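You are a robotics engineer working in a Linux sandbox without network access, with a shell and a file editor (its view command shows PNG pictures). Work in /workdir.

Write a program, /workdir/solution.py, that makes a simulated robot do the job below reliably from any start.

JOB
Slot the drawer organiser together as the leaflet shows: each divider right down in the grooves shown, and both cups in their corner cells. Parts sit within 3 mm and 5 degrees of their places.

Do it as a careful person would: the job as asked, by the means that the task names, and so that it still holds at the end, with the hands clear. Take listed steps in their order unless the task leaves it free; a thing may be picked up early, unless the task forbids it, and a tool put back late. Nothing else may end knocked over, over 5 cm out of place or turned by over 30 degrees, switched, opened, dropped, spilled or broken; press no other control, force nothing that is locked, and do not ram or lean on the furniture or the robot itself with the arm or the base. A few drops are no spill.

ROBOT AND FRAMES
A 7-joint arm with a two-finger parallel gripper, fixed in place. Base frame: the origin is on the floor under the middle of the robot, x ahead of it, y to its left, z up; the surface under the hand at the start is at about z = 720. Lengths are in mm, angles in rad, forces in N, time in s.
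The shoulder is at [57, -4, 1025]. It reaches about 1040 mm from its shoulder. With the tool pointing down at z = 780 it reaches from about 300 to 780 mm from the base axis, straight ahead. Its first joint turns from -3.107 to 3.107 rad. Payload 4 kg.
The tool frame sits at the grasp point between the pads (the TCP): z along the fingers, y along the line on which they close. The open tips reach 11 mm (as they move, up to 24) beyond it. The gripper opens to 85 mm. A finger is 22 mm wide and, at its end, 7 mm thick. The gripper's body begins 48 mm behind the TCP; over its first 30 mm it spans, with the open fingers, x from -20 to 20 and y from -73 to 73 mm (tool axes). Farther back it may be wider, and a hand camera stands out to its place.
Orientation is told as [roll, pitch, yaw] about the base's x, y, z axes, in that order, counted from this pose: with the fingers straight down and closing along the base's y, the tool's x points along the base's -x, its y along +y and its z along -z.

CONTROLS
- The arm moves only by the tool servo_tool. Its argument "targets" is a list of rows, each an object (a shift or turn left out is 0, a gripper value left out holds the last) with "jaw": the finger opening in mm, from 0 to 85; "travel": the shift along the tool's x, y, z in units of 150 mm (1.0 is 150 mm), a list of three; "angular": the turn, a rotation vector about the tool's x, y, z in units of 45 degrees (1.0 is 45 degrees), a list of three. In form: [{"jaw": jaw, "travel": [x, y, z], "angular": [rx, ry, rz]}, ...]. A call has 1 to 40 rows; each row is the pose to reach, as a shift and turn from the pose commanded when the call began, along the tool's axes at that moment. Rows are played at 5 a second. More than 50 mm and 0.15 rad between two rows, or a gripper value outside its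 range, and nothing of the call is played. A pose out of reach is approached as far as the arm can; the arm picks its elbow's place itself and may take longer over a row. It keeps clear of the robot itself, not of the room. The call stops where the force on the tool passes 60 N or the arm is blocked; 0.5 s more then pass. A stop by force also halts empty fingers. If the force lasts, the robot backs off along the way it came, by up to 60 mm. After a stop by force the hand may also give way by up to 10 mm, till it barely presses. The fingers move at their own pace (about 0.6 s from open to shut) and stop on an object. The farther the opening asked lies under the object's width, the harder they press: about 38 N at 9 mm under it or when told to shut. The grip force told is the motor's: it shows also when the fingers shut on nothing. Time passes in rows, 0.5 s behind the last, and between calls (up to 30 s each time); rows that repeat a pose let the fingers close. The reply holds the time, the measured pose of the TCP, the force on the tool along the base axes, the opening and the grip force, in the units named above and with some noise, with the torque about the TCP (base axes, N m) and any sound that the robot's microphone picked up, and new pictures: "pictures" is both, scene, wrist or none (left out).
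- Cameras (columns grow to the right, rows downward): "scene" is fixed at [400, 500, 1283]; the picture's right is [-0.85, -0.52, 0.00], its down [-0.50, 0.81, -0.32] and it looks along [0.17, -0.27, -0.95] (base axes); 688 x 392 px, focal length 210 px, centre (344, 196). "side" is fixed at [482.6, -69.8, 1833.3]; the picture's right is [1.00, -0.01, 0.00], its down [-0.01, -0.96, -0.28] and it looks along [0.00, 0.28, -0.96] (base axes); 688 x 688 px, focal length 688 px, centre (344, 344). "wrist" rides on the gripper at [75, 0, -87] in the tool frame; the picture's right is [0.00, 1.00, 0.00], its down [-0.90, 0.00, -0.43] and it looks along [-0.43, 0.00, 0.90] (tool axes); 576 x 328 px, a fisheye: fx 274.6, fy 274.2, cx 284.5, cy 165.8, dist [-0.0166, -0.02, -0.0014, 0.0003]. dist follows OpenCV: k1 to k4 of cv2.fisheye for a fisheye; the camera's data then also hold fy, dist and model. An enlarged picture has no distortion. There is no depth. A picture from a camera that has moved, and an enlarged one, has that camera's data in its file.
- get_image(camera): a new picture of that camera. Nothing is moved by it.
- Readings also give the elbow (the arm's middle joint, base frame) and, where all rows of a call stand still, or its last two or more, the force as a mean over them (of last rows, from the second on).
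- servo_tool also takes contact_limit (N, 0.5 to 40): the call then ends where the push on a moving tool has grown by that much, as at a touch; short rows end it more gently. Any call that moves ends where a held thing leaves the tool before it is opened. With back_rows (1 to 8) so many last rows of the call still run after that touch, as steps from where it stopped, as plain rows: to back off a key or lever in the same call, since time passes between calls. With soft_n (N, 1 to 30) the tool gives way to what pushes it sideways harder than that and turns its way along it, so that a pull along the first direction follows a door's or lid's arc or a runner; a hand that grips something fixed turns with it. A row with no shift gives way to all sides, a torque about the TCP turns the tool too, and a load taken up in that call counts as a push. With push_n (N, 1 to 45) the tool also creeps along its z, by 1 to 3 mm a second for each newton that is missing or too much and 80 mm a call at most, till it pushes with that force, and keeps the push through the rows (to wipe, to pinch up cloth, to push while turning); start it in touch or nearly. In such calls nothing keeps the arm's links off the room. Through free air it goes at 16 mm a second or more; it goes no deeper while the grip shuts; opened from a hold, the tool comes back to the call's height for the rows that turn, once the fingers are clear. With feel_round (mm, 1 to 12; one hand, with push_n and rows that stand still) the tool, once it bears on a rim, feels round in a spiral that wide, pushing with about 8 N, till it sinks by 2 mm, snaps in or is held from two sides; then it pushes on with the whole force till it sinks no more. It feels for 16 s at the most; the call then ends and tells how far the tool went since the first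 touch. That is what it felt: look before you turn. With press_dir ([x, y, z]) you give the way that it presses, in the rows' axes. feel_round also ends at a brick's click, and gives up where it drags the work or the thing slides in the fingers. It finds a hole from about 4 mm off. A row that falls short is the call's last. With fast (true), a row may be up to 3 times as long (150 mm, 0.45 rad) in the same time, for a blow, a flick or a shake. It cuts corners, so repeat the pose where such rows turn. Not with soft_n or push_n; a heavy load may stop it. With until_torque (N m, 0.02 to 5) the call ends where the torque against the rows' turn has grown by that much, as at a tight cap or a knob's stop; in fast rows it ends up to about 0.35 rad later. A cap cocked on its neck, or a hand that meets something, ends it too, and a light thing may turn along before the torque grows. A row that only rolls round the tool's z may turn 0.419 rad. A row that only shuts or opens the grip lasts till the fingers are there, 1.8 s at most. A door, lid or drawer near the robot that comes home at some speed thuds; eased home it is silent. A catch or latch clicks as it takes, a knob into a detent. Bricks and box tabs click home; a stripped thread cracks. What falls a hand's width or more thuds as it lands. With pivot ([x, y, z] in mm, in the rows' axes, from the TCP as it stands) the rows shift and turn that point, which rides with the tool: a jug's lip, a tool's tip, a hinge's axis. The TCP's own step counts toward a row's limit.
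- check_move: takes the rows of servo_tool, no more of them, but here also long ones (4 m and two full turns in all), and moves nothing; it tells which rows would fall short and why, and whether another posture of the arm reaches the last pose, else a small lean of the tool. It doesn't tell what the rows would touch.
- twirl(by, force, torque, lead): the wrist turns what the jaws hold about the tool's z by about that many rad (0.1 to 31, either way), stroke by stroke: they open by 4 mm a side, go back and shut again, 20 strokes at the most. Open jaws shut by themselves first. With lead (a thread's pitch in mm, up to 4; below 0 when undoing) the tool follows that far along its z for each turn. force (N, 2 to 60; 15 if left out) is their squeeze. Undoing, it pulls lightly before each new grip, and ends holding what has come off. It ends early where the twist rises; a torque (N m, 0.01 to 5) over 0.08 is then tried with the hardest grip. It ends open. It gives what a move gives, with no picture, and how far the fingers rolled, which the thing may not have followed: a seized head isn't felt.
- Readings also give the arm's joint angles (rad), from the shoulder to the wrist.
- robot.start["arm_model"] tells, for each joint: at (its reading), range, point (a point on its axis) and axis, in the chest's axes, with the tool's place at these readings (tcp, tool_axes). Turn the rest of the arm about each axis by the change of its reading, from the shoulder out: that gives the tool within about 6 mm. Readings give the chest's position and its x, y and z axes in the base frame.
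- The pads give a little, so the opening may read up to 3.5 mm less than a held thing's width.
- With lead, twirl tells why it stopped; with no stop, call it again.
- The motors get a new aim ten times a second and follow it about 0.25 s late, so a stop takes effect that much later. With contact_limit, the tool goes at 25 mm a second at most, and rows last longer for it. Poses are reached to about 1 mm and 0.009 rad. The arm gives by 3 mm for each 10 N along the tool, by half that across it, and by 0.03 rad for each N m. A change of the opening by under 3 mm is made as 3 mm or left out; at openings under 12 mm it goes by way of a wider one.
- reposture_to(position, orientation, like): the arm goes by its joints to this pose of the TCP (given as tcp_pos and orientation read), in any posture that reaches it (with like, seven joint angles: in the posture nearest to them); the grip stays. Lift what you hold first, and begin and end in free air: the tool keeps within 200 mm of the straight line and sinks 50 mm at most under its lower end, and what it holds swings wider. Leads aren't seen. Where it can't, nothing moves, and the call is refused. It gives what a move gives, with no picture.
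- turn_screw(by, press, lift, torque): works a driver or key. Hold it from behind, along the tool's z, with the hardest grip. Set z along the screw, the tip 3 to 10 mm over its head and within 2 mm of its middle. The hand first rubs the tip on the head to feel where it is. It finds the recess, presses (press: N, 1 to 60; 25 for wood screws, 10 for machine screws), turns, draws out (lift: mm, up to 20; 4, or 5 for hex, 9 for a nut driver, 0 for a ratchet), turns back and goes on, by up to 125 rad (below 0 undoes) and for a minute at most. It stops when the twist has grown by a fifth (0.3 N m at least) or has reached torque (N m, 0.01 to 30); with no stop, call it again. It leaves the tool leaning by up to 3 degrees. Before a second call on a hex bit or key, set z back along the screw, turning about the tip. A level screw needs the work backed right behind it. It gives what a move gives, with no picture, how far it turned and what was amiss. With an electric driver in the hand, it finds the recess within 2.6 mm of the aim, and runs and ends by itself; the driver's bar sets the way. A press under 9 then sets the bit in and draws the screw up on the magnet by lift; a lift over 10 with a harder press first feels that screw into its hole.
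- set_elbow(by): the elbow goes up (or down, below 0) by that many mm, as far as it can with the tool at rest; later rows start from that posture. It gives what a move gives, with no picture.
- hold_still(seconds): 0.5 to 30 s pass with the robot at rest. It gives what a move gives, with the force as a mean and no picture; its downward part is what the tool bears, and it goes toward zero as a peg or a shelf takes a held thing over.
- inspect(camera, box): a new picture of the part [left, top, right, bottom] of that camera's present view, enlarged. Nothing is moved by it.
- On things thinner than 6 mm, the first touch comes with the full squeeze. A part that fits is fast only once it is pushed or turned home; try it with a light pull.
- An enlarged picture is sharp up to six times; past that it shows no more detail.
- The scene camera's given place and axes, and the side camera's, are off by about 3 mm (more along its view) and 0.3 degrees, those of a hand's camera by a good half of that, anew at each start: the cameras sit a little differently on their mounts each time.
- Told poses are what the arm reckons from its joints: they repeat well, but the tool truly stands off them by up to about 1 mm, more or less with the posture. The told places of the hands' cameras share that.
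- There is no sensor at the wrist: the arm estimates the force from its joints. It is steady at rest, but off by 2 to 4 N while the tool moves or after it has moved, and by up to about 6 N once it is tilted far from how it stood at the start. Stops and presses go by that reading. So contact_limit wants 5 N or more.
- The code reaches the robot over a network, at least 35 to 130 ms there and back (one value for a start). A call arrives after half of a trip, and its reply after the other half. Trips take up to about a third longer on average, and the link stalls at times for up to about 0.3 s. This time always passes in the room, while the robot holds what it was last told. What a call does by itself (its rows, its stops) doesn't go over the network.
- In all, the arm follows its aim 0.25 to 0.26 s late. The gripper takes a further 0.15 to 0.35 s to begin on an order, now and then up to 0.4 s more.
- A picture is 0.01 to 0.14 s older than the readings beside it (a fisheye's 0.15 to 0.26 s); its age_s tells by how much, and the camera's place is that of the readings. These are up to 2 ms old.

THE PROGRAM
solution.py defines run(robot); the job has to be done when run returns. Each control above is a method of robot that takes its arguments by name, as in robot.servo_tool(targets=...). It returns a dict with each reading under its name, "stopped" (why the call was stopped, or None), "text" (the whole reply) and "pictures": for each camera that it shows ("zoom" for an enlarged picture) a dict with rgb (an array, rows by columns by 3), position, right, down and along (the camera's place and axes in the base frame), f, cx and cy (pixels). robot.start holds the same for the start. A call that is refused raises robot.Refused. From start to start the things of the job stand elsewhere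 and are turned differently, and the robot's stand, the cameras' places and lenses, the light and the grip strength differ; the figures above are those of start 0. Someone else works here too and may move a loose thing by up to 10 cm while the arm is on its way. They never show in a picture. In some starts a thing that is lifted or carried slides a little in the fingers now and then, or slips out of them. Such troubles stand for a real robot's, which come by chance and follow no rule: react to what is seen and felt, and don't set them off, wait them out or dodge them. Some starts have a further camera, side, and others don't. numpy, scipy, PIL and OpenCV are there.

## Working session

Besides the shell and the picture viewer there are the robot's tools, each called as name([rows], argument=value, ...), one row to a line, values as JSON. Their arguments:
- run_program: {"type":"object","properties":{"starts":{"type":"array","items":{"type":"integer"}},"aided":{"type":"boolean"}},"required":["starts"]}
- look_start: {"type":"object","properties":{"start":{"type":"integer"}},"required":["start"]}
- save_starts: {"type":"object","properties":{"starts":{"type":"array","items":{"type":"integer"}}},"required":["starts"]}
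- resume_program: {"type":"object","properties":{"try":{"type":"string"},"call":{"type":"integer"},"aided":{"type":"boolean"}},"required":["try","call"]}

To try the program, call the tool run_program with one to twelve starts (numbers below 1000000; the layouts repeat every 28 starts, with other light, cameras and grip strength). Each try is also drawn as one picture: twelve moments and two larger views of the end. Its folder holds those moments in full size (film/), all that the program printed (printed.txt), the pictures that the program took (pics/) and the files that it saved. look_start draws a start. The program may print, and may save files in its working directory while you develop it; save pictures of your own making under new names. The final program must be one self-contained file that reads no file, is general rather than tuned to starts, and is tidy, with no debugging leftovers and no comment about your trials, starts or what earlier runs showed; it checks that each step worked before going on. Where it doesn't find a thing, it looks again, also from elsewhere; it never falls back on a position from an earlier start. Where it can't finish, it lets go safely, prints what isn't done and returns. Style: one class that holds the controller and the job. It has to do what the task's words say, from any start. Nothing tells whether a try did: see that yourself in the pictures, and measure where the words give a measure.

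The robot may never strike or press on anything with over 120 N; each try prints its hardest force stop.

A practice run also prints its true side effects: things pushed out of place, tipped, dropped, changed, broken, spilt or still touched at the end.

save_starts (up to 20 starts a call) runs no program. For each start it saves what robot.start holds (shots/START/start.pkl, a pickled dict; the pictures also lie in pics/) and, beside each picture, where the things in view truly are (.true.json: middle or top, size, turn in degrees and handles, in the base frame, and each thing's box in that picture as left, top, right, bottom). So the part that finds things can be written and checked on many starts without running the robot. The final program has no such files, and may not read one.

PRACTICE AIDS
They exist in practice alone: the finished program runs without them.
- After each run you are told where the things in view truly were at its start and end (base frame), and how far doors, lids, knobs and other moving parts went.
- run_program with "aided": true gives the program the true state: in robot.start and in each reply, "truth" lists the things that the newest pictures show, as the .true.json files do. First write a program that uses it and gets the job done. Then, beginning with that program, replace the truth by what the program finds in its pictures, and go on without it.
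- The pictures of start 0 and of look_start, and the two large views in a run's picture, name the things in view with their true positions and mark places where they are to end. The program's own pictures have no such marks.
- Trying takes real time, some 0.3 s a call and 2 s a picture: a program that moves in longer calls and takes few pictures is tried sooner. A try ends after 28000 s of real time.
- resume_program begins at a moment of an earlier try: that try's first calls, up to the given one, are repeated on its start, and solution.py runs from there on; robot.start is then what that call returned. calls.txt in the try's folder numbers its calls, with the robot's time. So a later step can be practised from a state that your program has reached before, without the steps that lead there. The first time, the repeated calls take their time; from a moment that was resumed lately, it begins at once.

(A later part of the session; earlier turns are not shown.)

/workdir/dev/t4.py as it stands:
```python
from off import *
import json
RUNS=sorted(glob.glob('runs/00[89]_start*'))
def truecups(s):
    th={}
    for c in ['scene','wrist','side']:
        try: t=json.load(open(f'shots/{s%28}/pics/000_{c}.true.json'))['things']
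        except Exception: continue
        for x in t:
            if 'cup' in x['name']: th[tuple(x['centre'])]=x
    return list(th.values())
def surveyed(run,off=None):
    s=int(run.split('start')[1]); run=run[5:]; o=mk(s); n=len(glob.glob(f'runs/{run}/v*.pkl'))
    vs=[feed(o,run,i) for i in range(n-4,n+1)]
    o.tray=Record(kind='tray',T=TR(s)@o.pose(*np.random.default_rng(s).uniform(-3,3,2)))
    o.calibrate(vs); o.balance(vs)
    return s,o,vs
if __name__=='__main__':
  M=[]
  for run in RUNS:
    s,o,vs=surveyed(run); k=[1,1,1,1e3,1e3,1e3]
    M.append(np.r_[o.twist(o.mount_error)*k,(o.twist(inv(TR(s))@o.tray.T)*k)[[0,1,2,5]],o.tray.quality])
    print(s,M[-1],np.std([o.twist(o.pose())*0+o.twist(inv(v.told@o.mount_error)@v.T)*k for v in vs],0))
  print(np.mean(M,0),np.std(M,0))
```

```bash
cd /workdir; cat dev/off.py; cat dev/show.py; cat dev/t9.py; ls runs; cat runs/011_start113/log.txt | cut -c1-220 | head -120
```

```text
import sys,time,pickle,glob; sys.path.insert(0,'dev')
from main import *
from col import centre
from vis import save
np.set_printoptions(suppress=True, linewidth=200, precision=2)
TR=lambda s: Organiser.pose(*centre(s%28)[:2],777,rz=-np.pi/4)
class Fake:
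    def __init__(s,start): s.start=start
    def get_image(s,camera): return {'pictures':{'wrist':s.pic}}
def mk(s): 
    return Organiser(Fake(pickle.load(open(f'shots/{s%28}/start.pkl','rb'))))
def rec(run,n): return pickle.load(open(f'runs/{run}/v{n:03d}.pkl','rb'))
def feed(o,run,n,state=False):
    d=rec(run,n); o.robot.pic=d['pic']; o.tool=d['tool']; o.gap=d['gap']
    if state:
        o.mount_error=d['mount']; o.mounts=d['mounts']; o.cast=d['cast']; o.tray=d['tray']; o.parts=d['parts']; o.held=d['held']; o.hold=d['hold']
    return o.look()
def rel(o,T):
    t = o.twist(inv(o.tray.T) @ T); return '[%.1f %.1f %.1f | %.1f %.1f %.2f]' % (*t[:3], *np.degrees(t[3:]))
def draw(o,view,things,k=1.5,box=None):
    im=np.asarray(view.lens['rgb']).copy(); im[view.usable==0]=im[view.usable==0]//4*3+np.uint8([0,0,40])
    im=cv2.resize(im,None,fx=k,fy=k,interpolation=cv2.INTER_CUBIC)
    for t in things:
        ch=o.in_sight(view,t); q=(o.project(view,o.carry(t.T,o.models[t.kind].edges.point[ch]))+.5)*k-.5
        for x,y in np.rint(q).astype(int):
            if k>=3: cv2.circle(im,(int(x),int(y)),1,(0,255,255),-1)
            else: im[y,x]=(0,255,255)
    if box: im=im[int(box[1]*k):int(box[3]*k),int(box[0]*k):int(box[2]*k)]
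    return im
def grid(f,ims,c=2):
    while len(ims)%c: ims.append(ims[0]*0)
    save(f,np.vstack([np.hstack(ims[i:i+c]) for i in range(0,len(ims),c)]))
from off import *
# usage: show.py run k box n...   (draws state of view n+1, i.e. after the fit)
run=sys.argv[1]; k=float(sys.argv[2]); box=eval(sys.argv[3]); s=int(run.split('start')[1]); ims=[]
for n in map(int,sys.argv[4:]):
    o=mk(s); feed(o,run,n,True); o.look=lambda: Organiser.look(o)
    if o.held: o.sight_held(); v=o.look(); v.T=o.drift@v.T
    else: v=o.observe()
    ims.append(draw(o,v,[o.tray]+o.parts,k,box))
grid('v/a.png',ims,min(len(ims),2 if ims[0].shape[1]>550 else 3))
from t4 import *
for run in RUNS[int(sys.argv[1])::2]:
    s,o0,vs=pickle.load(open('/tmp/sv_%s.pkl'%run[5:],'rb')); o=mk(s); o.__dict__.update({k:v for k,v in o0.__dict__.items() if k!='models'})
    o.find_parts(vs); t=time.time(); out=[]
    for p in o.parts:
        step=[x for x in o.PLAN if x[0]==p.kind][0]; g=o.plan_grasp(p,step)
        if g is None: out.append('NONE '+p.kind+rel(o,p.T)); continue
        lean=np.degrees(np.arccos(-g[2,2])); room=o.clearance(p.T@g,o.opening(p.kind),p)
        if lean>1 or room<4 or p.kind=='cup' or abs(g[0,3])>13: out.append('%s%s lean %.0f tilt %.0f g%s room %.1f str %.0f wa %.1f'%(p.kind,(inv(o.tray.T)@p.T)[:2,3].round(),lean,np.degrees(np.arccos(-(p.T@g)[2,2])),g[:3,3].round(),room,o.stretch(p.T@g),o.wrist_angle(p.T@g)))
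    print(s,round(time.time()-t,1),*out,sep='\n   ')
002_start1
004_start6
005_start6
006_start6
007_start6
008_start1
008_start9
009_start112
009_start118
009_start119
009_start122
009_start123
009_start127
009_start130
009_start132
009_start134
009_start135
009_start137
009_start139
010_start113
011_start113
seek cup (-370, 60) ('[-350.1 97.9 8.9 | 0.4 0.0 152.96]', np.float64(0.91))
seek cup (370, 60) ('[346.0 59.5 7.5 | -0.0 0.1 -89.74]', np.float64(0.89))
tray [462.42 335.39 776.91  -0.    -0.    -0.78] 0.8 mount [ 1.74  2.01 -3.45  0.16 -0.68  2.21] cast [-0.04  0.03]
l0.80 l0.68 c0.84 c0.92 s0.90 s0.87 s0.93 s0.83 s0.79 c0.91 c0.89 11
pick ('long', 0, 33, 0) call 15
  view 8 call 17 tool [0.6 133.6 45.5 | -0.4 0.5 -179.87] trayq 0.75/527 drift [0.1 -0.1 0.0 | 0.1 0.0 0.01]
    refine long True q 0.91/292 col 0.95 [-0.2 134.3 -5.1 | 0.3 -0.0 -0.03]
    play 19 11 {'contact_limit': 10} stop: None F [-0.6, -0.4, 0.4] gap 22.4 err [-0.9 -0.5 0.4 | -0.1 0.1 -0.09] q 
  picked True 10.0 [-1.0 0.0 -9.7 | -0.2 0.2 179.91]
insert ('long', 0, 33, 0) call 21
  view 9 call 24 tool [-1.2 32.6 82.3 | -2.1 -0.2 -179.97] trayq 0.88/534 drift [0.1 -0.0 -0.0 | 0.0 0.0 -0.03]
    refine long True q 0.91/158 col 0.91 [-0.4 32.2 73.4 | 0.0 1.0 -0.17]
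    hold True change [-0.1 -0.4 0.8 | 0.0 -0.4 -0.13] now [-0.9 0.4 -8.8 | 0.5 0.2 179.78]
  view 10 call 26 tool [-0.5 33.6 58.1 | -3.1 -0.1 -179.96] trayq 0.85/481 drift [0.3 -0.2 0.4 | 0.0 0.0 -0.01]
    refine long True q 0.87/155 col 0.95 [0.5 33.3 49.1 | 0.1 1.6 -0.15]
    hold True change [0.1 -0.1 0.2 | 0.0 -0.1 0.05] now [-1.0 0.5 -8.6 | 0.7 0.2 179.83]
    play 27 20 {'contact_limit': 25} stop: None F [1.5, 0.2, -1.1] gap 10.0 err [-0.2 -0.4 -0.4 | 0.1 0.2 -0.03] q 
  view 11 call 28 tool [-1.2 33.3 41.3 | -0.4 -0.2 -179.88] trayq 0.86/451 drift [0.2 -0.2 0.4 | 0.0 0.0 -0.00]
    refine long True q 0.84/154 col 0.89 [-0.0 32.8 31.8 | 0.1 0.5 -0.00]
    hold True change [-0.1 -0.1 -0.5 | 0.0 0.7 0.05] now [-1.0 0.6 -9.1 | -0.4 0.2 179.88]
    play 29 9 {'contact_limit': 12} stop: None F [-1.5, -0.7, 6.4] gap 10.0 err [-0.3 -0.8 -2.9 | 0.2 -0.4 -0.07] q 
    play 30 3 {} stop: None F [-0.1, -0.3, 0.6] gap 19.6 err [-0.4 -0.6 -2.9 | 0.2 -0.4 0.04] q [ 1.   0.9  0.6  1.4 -0.5  1.  -1.1]
    play 31 6 {} stop: None F [0.3, -0.6, -1.2] gap 19.6 err [-0.2 -0.6 2.6 | 0.0 0.1 0.00] q [ 1.   0.9  0.6  1.4 -0.5  1.  -1.1]
  view 12 call 34 tool [-0.4 16.2 99.7 | -0.1 -0.0 -89.66] trayq 0.84/1094 drift [-0.0 0.3 0.2 | -0.0 0.0 0.01]
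    refine long True q 0.82/560 col 0.96 [-0.1 33.0 -0.1 | -0.1 0.2 -0.02]
  seated True [ 0.45 -0.69  0.43 -0.71]
pick ('long', 0, -33, 0) call 34
  view 13 call 36 tool [0.1 -134.1 46.0 | -0.1 0.3 179.70] trayq 0.81/539 drift [0.5 0.2 -0.4 | -0.0 -0.0 0.02]
    refine long True q 0.90/297 col 0.95 [-0.3 -134.3 -5.2 | -0.3 0.1 0.03]
    play 38 11 {'contact_limit': 10} stop: None F [-0.4, -0.8, 1.7] gap 22.8 err [-0.1 -0.4 -0.1 | -0.3 -0.2 -0.15] q 
  picked True 10.0 [-0.2 0.0 -9.3 | 0.4 0.4 179.85]
insert ('long', 0, -33, 0) call 40
  view 14 call 43 tool [0.1 -33.5 81.4 | -2.8 -0.5 -179.77] trayq 0.79/537 drift [0.4 0.1 0.1 | 0.0 0.0 0.00]
    refine long True q 0.85/155 col 0.95 [0.3 -34.2 72.8 | -0.1 1.4 0.01]
    hold True change [-0.0 -0.6 0.9 | 0.0 -0.2 -0.04] now [-0.1 0.6 -8.4 | 0.7 0.5 179.81]
  view 15 call 45 tool [0.4 -32.5 57.9 | -3.4 -0.1 -179.79] trayq 0.85/485 drift [0.5 0.1 0.1 | 0.0 0.0 0.01]
    refine long True q 0.89/152 col 0.94 [0.6 -33.2 49.1 | 0.3 2.0 -0.03]
    hold True change [-0.1 -0.1 -0.3 | 0.0 0.3 -0.01] now [-0.0 0.7 -8.7 | 0.3 0.5 179.80]
    play 46 20 {'contact_limit': 25} stop: None F [-0.7, 0.3, 0.1] gap 10.0 err [-0.0 -0.5 1.0 | -0.2 -0.2 0.23] q 
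  view 16 call 47 tool [-0.2 -31.8 40.3 | 0.7 0.8 179.99] trayq 0.86/438 drift [-0.2 0.5 0.3 | -0.0 0.0 -0.02]
    refine long True q 0.87/151 col 0.92 [-1.0 -33.1 30.5 | -0.2 -0.7 -0.11]
    hold True change [-0.5 0.0 -0.8 | 0.0 -0.9 0.07] now [0.5 0.6 -9.5 | 1.7 0.6 179.86]
    play 48 9 {'contact_limit': 12} stop: None F [-2.0, -1.6, 3.4] gap 10.0 err [-0.6 -0.5 -2.0 | 0.2 0.0 0.03] q 
    play 49 3 {} stop: None F [0.2, 0.4, 1.1] gap 19.6 err [-0.6 -0.4 -2.0 | 0.2 0.0 0.14] q [ 1.   0.8  0.5  1.7 -0.6  0.8 -1. ]
  view 17 call 53 tool [0.1 -16.2 100.4 | 0.1 -0.0 -90.03] trayq 0.86/918 drift [-0.3 -0.4 0.0 | 0.0 -0.0 0.03]
    refine long True q 0.80/480 col 0.96 [0.3 -32.5 -0.2 | -0.0 0.1 0.04]
  seated True [ 0.22 -0.58  0.21 -0.58]
pick ('cross', 50.2, 0, 1.5707963267948966) call 53
  view 18 call 55 tool [228.3 12.5 39.5 | -0.0 0.4 -89.92] trayq 0.66/631 drift [-0.2 -0.6 -0.4 | -0.0 0.0 0.01]
    refine cross True q 0.94/318 col 0.96 [227.8 -0.9 -5.0 | 0.0 -0.2 89.94]
    play 57 11 {'contact_limit': 10} stop: None F [0.0, -0.2, 0.1] gap 21.2 err [0.5 0.3 0.4 | -0.5 0.2 -0.16] q 
  picked True 8.0 [12.6 0.0 -2.8 | -0.3 0.7 179.84]
insert ('cross', 50.2, 0, 1.5707963267948966) call 59
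  view 19 call 62 tool [50.2 12.0 75.6 | 2.9 2.1 -89.95] trayq 0.85/833 drift [-0.4 -0.6 0.2 | 0.0 0.0 0.07]
    refine cross True q 0.84/178 col 0.95 [50.1 0.3 71.8 | 1.2 -1.3 89.85]
    hold True change [1.1 -0.5 -0.1 | 0.0 1.4 0.04] now [11.5 0.5 -2.9 | -2.5 0.7 179.87]
  view 20 call 64 tool [50.3 10.3 52.0 | 3.5 2.7 -89.94] trayq 0.86/799 drift [-0.4 -0.6 0.3 | 0.0 0.0 0.08]
    refine cross True q 0.85/155 col 0.95 [50.2 -1.8 48.1 | 1.9 -1.9 89.79]
    hold True change [-0.4 0.0 0.1 | -0.0 -0.1 -0.04] now [11.9 0.4 -2.8 | -2.3 0.7 179.83]
    play 65 20 {'contact_limit': 25} stop: None F [-1.6, -2.5, 5.3] gap 8.0 err [2.1 0.7 -2.8 | 0.1 0.9 -0.15] q 
  view 21 call 66 tool [50.9 13.6 38.0 | 2.1 1.6 -89.63] trayq 0.81/782 drift [0.3 -0.8 -0.3 | 0.0 0.0 -0.01]
    refine cross True q 0.88/162 col 0.95 [50.8 1.9 35.5 | 1.2 -1.0 90.26]
    hold True change [-0.2 -0.1 0.4 | -0.0 -0.5 0.04] now [12.1 0.6 -2.3 | -1.5 0.7 179.88]
    play 67 6 {} stop: None F [-0.8, -0.8, -1.0] gap 8.0 err [-0.5 -0.3 2.6 | -0.0 -0.7 -0.03] q [ 0.7  0.8  0.2  1.5 -0.2  0.9  0.3]
NOINSERT ('cross', 50.2, 0) view 21 call 67
insert ('cross', 50.2, 0, 1.5707963267948966) call 67
  view 22 call 69 tool [49.8 10.9 75.1 | 3.2 2.4 -89.61] trayq 0.84/837 drift [0.0 -0.3 0.1 | 0.0 0.0 -0.00]
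    refine cross True q 0.74/145 col 0.95 [50.1 9.0 72.4 | 2.2 -2.2 90.25]
    hold True change [10.0 0.0 -0.0 | 0.0 -0.1 0.02] now [2.1 0.6 -2.5 | -1.3 0.7 179.90]
  view 23 call 71 tool [50.5 0.7 50.8 | 3.2 2.4 -90.10] trayq 0.84/776 drift [0.1 -0.5 0.1 | 0.0 0.0 0.00]
    refine cross True q 0.85/157 col 0.95 [50.5 -11.0 47.6 | 2.0 -2.0 89.80]
    hold True change [-9.9 0.0 -0.0 | 0.0 0.2 0.04] now [12.0 0.5 -2.4 | -1.6 0.7 179.94]
  view 24 call 73 tool [49.9 10.7 52.2 | 3.2 2.4 -90.09] trayq 0.87/807 drift [0.2 -0.5 0.2 | 0.0 0.0 0.02]
    refine cross True q 0.69/145 col 0.95 [49.9 0.7 48.8 | 1.7 -1.7 89.76]
    hold True change [1.7 0.1 -0.1 | -0.0 0.4 -0.05] now [10.3 0.5 -2.5 | -2.3 0.7 179.88]
  view 25 call 75 tool [50.8 9.5 51.9 | 3.8 3.0 -89.60] trayq 0.89/808 drift [-0.1 -0.8 0.1 | 0.0 0.0 -0.01]
    refine cross True q 0.80/147 col 0.95 [50.5 -2.3 48.7 | 2.4 -2.4 90.23]
    hold True change [-1.5 0.0 0.3 | 0.0 -0.2 -0.02] now [11.9 0.4 -2.2 | -2.0 0.7 179.87]
    play 76 20 {'contact_limit': 25} stop: None F [-3.3, -4.0, 5.7] gap 8.0 err [-0.2 0.2 -2.8 | 0.1 0.5 0.30] q 
  view 26 call 77 tool [50.8 11.4 37.6 | 1.6 1.0 -90.19] trayq 0.86/772 drift [-0.0 -0.7 0.3 | 0.0 0.0 0.01]
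    refine cross True q 0.86/159 col 0.95 [50.6 -1.0 35.2 | 0.8 -0.6 89.73]
    hold True change [-0.6 -0.1 0.4 | -0.0 -0.5 0.05] now [12.4 0.5 -1.8 | -1.2 0.7 179.93]
    play 78 6 {} stop: None F [-0.4, -0.6, -2.1] gap 8.0 err [1.4 -0.5 3.3 | 0.1 -0.5 -0.07] q [ 0.7  0.8  0.2  1.5 -0.2  0.9  0.3]
NOINSERT ('cross', 50.2, 0) view 26 call 78
insert ('cross', 50.2, 0, 1.5707963267948966) call 78
  view 27 call 80 tool [50.1 10.7 75.1 | 3.2 1.7 -89.74] trayq 0.87/842 drift [-0.1 -0.6 0.3 | 0.0 0.0 -0.01]
    refine cross True q 0.79/147 col 0.95 [50.1 -1.1 72.6 | 1.7 -2.4 90.13]
    hold True change [0.6 0.0 0.2 | -0.0 -0.2 -0.03] now [11.8 0.5 -1.6 | -0.8 0.7 179.89]
  view 28 call 82 tool [50.1 10.9 51.4 | 3.1 2.3 -89.75] trayq 0.88/804 drift [-0.1 -0.7 0.3 | 0.0 0.0 0.01]
    refine cross True q 0.78/147 col 0.95 [49.9 -1.5 48.7 | 2.1 -2.2 90.09]
    hold True change [-0.7 0.0 -0.1 | -0.0 0.2 -0.00] now [12.5 0.5 -1.6 | -1.1 0.7 179.89]
    play 83 20 {'contact_limit': 25} stop: None F [-3.3, -2.0, 4.6] gap 8.0 err [-0.4 0.8 -3.4 | 0.3 0.6 0.25] q 
  view 29 call 84 tool [51.2 11.9 37.2 | 1.1 0.8 -90.10] trayq 0.83/777 drift [0.1 -0.6 -0.1 | 0.0 0.0 0.02]
    refine cross True q 0.81/156 col 0.95 [51.1 -0.4 35.5 | 0.8 -0.3 89.82]
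    hold True change [0.1 -0.0 0.1 | -0.0 -0.2 0.04] now [12.4 0.5 -1.5 | -0.8 0.7 179.94]
    play 85 5 {} stop: None F [0.0, 0.2, -2.4] gap 8.0 err [1.1 -0.4 3.0 | -0.0 -0.4 -0.09] q [ 0.7  0.8  0.2  1.5 -0.2  0.9  0.3]
NOINSERT ('cross', 50.2, 0) view 29 call 85
insert ('cross', 50.2, 0, 1.5707963267948966) call 85
  view 30 call 87 tool [50.6 11.1 74.3 | 2.6 2.1 -90.00] trayq 0.87/837 drift [-0.5 -0.6 0.3 | 0.0 0.0 0.02]
    refine cross True q 0.81/159 col 0.95 [50.5 -1.1 71.7 | 2.6 -2.3 89.90]
    hold True change [0.6 -0.0 -0.1 | -0.0 -0.6 0.02] now [11.8 0.5 -1.6 | 0.1 0.7 179.96]
  view 31 call 89 tool [50.7 11.8 50.7 | 2.7 1.6 -89.98] trayq 0.85/799 drift [-0.2 -0.7 0.0 | 0.0 0.0 0.05]
    refine cross True q 0.76/147 col 0.95 [50.5 -0.1 48.5 | 2.2 -2.6 89.89]
    hold True change [0.1 0.0 -0.0 | -0.0 -0.2 -0.01] now [11.8 0.5 -1.6 | 0.5 0.7 179.94]
    play 90 20 {'contact_limit': 25} stop: None F [-2.1, -0.7, -0.3] gap 8.0 err [-0.4 0.6 -0.7 | 0.3 -0.4 0.11] q 
  view 32 call 91 tool [51.2 11.4 33.9 | -0.3 -0.7 -89.99] trayq 0.79/766 drift [0.7 -0.9 -1.1 | 0.1 0.0 -0.04]
    refine cross True q 0.84/162 col 0.95 [50.8 3.8 33.4 | 0.0 0.4 90.02]
    hold True change [3.5 -0.0 -0.1 | -0.0 -0.0 0.02] now [8.3 0.5 -1.7 | 0.5 0.7 179.97]
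    play 92 10 {'contact_limit': 12} stop: None F [-1.0, 0.7, 10.0] gap 8.0 err [3.1 -0.1 -4.9 | -0.1 0.3 -0.05] q 
    play 93 3 {} stop: None F [-1.3, 0.0, 1.1] gap 18.0 err [3.1 -0.1 -4.9 | -0.1 0.3 -0.05] q [ 0.7  0.8  0.2  1.5 -0.2  0.8  0.3]
    play 94 7 {} stop: None F [-0.2, -1.3, -1.1] gap 18.0 err [-1.7 -0.2 4.8 | -0.0 0.1 0.00] q [ 0.7  0.8  0.2  1.5 -0.1  0.9  0.3]
  view 33 call 97 tool [4.9 -0.2 100.2 | -0.0 -0.2 -89.89] trayq 0.82/1063 drift [0.7 -0.8 0.2 | 0.0 0.0 -0.06]
    refine cross True q 0.84/404 col 0.96 [50.4 0.8 0.6 | -0.1 0.2 90.00]
  seated True [0.86 0.27 0.87 0.29]
pick ('cross', 112.1, 0, 1.5707963267948966) call 97
  view 34 call 99 tool [-227.4 11.3 39.9 | -0.1 0.2 -90.00] trayq 0.83/671 drift [-0.0 -1.0 -0.1 | 0.0 -0.0 -0.03]
    refine cross True q 0.97/318 col 0.96 [-228.8 0.1 -5.1 | 0.0 0.1 89.91]
    play 101 11 {'contact_limit': 10} stop: None F [0.4, -0.1, 0.4] gap 20.8 err [-0.2 0.3 0.5 | 0.1 0.0 -0.10] q 
  picked True 8.0 [11.6 0.0 -2.5 | -0.1 -0.2 179.90]
insert ('cross', 112.1, 0, 1.5707963267948966) call 103
```

```bash
cd /workdir; export OMP_NUM_THREADS=1 OPENBLAS_NUM_THREADS=1; python dev/show.py 011_start113 3 "(160,0,420,328)" 20 21; ls runs/011_start113 | head -20; sed -n 120,200p runs/011_start113/log.txt | cut -c1-200 | head -60
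```

```text
calls.txt
film
film.png
log.txt
pics
printed.txt
solution.py
v001.pkl
v002.pkl
v003.pkl
v004.pkl
v005.pkl
v006.pkl
v007.pkl
v008.pkl
v009.pkl
v010.pkl
v011.pkl
v012.pkl
v013.pkl
insert ('cross', 112.1, 0, 1.5707963267948966) call 103
  view 35 call 106 tool [113.7 9.4 76.0 | 2.1 2.3 -89.82] trayq 0.80/815 drift [0.2 -0.9 0.4 | 0.0 -0.0 -0.00]
    refine cross True q 0.68/170 col 0.95 [113.2 8.3 68.9 | 1.4 -1.3 90.19]
    hold True change [10.0 -0.4 -4.1 | -0.0 1.0 0.13] now [1.6 0.4 -6.6 | 1.6 0.2 -179.97]
  view 36 call 108 tool [113.2 -0.0 56.4 | 2.5 2.8 -90.12] trayq 0.83/733 drift [0.8 -0.8 0.2 | 0.0 0.0 -0.07]
    refine cross True q 0.89/163 col 0.95 [112.9 -9.6 46.2 | -1.4 1.6 89.94]
    hold True change [-9.2 -0.1 -3.0 | -0.0 4.3 0.00] now [10.9 0.6 -9.4 | 8.4 0.2 -179.78]
  view 37 call 110 tool [112.5 7.8 58.8 | 6.4 6.4 -89.95] trayq 0.86/765 drift [0.7 -0.9 0.5 | 0.0 0.0 -0.00]
    refine cross True q 0.91/162 col 0.95 [112.1 -0.2 46.4 | 0.4 -0.4 89.87]
    hold True change [0.6 0.1 -1.2 | 0.0 2.3 -0.04] now [10.4 0.5 -10.7 | -12.0 -0.2 179.58]
  view 38 call 112 tool [112.5 6.2 60.9 | 8.0 8.2 -89.88] trayq 0.89/790 drift [0.6 -0.6 0.3 | 0.0 0.0 -0.03]
    refine cross True q 0.91/160 col 0.95 [112.3 -1.1 48.3 | 1.5 -1.4 89.85]
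    hold True change [0.3 0.0 -0.2 | 0.0 0.8 -0.01] now [10.1 0.5 -10.9 | -13.3 -0.2 179.49]
    play 113 20 {'contact_limit': 25} stop: None F [-1.9, -4.2, 3.9] gap 8.0 err [-0.8 0.6 -1.4 | -0.1 0.4 -0.06] q 
  view 39 call 114 tool [112.7 6.6 45.8 | 6.9 7.0 -89.68] trayq 0.86/705 drift [-0.3 -0.5 -0.1 | 0.0 0.0 0.07]
    refine cross True q 0.82/160 col 0.95 [112.8 -1.4 34.0 | 1.4 -1.5 90.11]
    hold True change [0.5 -0.1 0.5 | -0.0 -1.4 0.09] now [9.4 0.5 -10.5 | 11.0 0.2 -179.59]
    play 115 6 {} stop: None F [1.7, -1.3, -2.4] gap 8.0 err [1.3 -0.5 1.9 | -0.1 -0.2 -0.04] q [ 0.5  0.7  0.1  1.6 -0.2  0.7  0.5]
NOINSERT ('cross', 112.1, 0) view 39 call 115
insert ('cross', 112.1, 0, 1.5707963267948966) call 115
  view 40 call 117 tool [112.9 6.1 84.5 | 7.3 7.5 -89.68] trayq 0.86/871 drift [-0.6 -0.7 -0.0 | 0.0 -0.0 0.06]
    refine cross True q 0.84/164 col 0.95 [112.7 -2.9 72.1 | 1.9 -1.9 90.10]
    hold True change [-0.7 -0.0 -0.5 | -0.0 -0.1 0.01] now [10.2 0.6 -10.8 | 10.9 0.2 -179.59]
  view 41 call 119 tool [112.0 7.8 60.0 | 7.9 8.0 -89.66] trayq 0.86/778 drift [-0.3 -0.4 -0.1 | 0.0 0.0 0.06]
    refine cross True q 0.87/163 col 0.95 [112.2 -0.8 47.4 | 2.8 -2.8 90.11]
    hold True change [-0.1 -0.0 -0.1 | 0.0 -0.4 0.05] now [10.3 0.6 -10.9 | 10.3 0.2 -179.58]
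    play 120 20 {'contact_limit': 25} stop: None F [-0.5, -2.2, 4.5] gap 8.0 err [0.7 0.3 -3.1 | 0.2 0.4 0.34] q 
  view 42 call 121 tool [112.2 9.5 47.2 | 5.3 5.7 -90.28] trayq 0.82/710 drift [0.2 -0.7 0.1 | 0.0 0.0 -0.06]
    refine cross True q 0.82/169 col 0.95 [112.0 0.5 35.3 | 1.3 -0.9 89.81]
    hold True change [-0.4 0.0 0.3 | -0.0 -1.0 0.03] now [10.7 0.6 -10.6 | 8.8 0.2 -179.63]
    play 122 6 {} stop: None F [0.1, -0.8, -1.5] gap 8.0 err [-0.0 0.4 2.5 | -0.0 -0.5 -0.00] q [ 0.5  0.7  0.1  1.5 -0.2  0.8  0.4]
NOINSERT ('cross', 112.1, 0) view 42 call 122
insert ('cross', 112.1, 0, 1.5707963267948966) call 122
  view 43 call 124 tool [111.2 7.9 84.5 | 6.4 6.4 -90.15] trayq 0.85/865 drift [0.0 -0.4 0.0 | 0.0 0.0 0.01]
    refine cross True q 0.80/164 col 0.95 [111.3 8.9 72.8 | 2.3 -2.4 89.73]
    hold True change [10.0 0.1 -0.1 | -0.0 -0.4 -0.07] now [0.7 0.5 -11.7 | 8.1 0.2 -179.74]
  view 44 call 126 tool [112.7 -2.9 60.8 | 5.7 5.8 -89.73] trayq 0.87/796 drift [0.2 -0.7 0.1 | 0.0 0.0 -0.04]
    refine cross True q 0.83/174 col 0.95 [112.3 -2.5 48.4 | 0.6 -0.7 90.10]
    hold True change [-0.7 0.1 -0.6 | -0.0 1.3 -0.14] now [1.4 0.4 -12.2 | -10.2 -0.2 179.64]
  view 45 call 128 tool [112.5 -2.6 61.5 | 7.0 7.1 -89.67] trayq 0.86/792 drift [0.3 -0.7 0.4 | 0.0 0.0 -0.02]
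    refine cross True q 0.80/162 col 0.94 [112.2 -11.1 48.3 | 1.4 -1.4 90.08]
    hold True change [-9.3 0.0 -0.1 | -0.0 0.7 0.00] now [10.7 0.4 -11.3 | -11.3 -0.2 179.58]
  view 46 call 130 tool [111.6 7.9 61.1 | 8.0 8.3 -89.61] trayq 0.85/790 drift [0.2 -0.4 0.3 | 0.0 0.0 -0.00]
    refine cross True q 0.90/162 col 0.95 [111.5 0.1 47.7 | 2.1 -1.9 90.06]
    hold True change [0.5 -0.0 -0.1 | 0.0 0.6 0.02] now [10.3 0.4 -11.4 | -12.3 -0.2 179.53]
  view 47 call 132 tool [112.4 6.9 61.2 | 8.5 8.3 -89.57] trayq 0.90/779 drift [0.0 -0.5 -0.2 | 0.1 -0.0 0.00]
    refine cross True q 0.92/159 col 0.95 [112.3 -1.0 48.5 | 1.8 -2.1 90.08]
    hold True change [0.1 -0.0 0.3 | 0.0 0.3 0.01] now [10.2 0.4 -11.2 | -12.8 -0.2 179.50]
    play 133 20 {'contact_limit': 25} stop: None F [-2.5, -1.9, 4.1] gap 8.0 err [-0.9 0.3 -2.4 | 0.2 0.3 0.27] q 
  view 48 call 134 tool [112.1 7.1 46.5 | 6.4 6.9 -90.01] trayq 0.86/705 drift [-0.3 -0.6 0.2 | 0.0 -0.0 0.01]
    refine cross True q 0.85/160 col 0.95 [111.8 -1.0 33.7 | 1.7 -1.3 89.96]
    hold True change [0.6 -0.1 -0.0 | -0.0 -1.6 0.18] now [9.6 0.4 -11.3 | 10.3 0.2 -179.56]
    play 135 6 {} stop: None F [0.9, 0.4, -2.4] gap 8.0 err [1.4 0.1 2.2 | -0.1 -0.3 -0.02] q [ 0.5  0.7  0.1  1.6 -0.2  0.8  0.5]
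NOINSERT ('cross', 112.1, 0) view 48 call 135
insert ('cross', 112.1, 0, 1.5707963267948966) call 135
  view 49 call 137 tool [111.4 6.5 85.2 | 7.2 6.8 -90.04] trayq 0.83/866 drift [-0.2 -0.7 0.0 | 0.0 0.0 0.03]
    refine cross True q 0.88/163 col 0.95 [111.2 -2.6 72.9 | 2.0 -2.4 89.80]
    hold True change [-1.1 -0.0 0.3 | -0.0 -0.4 -0.03] now [10.7 0.5 -10.8 | 9.6 0.2 -179.63]
  view 50 call 139 tool [112.7 7.5 61.2 | 7.1 7.4 -90.03] trayq 0.86/778 drift [-0.2 -0.8 0.3 | 0.0 0.0 0.03]
    refine cross True q 0.85/165 col 0.95 [112.3 -1.5 48.5 | 2.7 -2.6 89.81]
```

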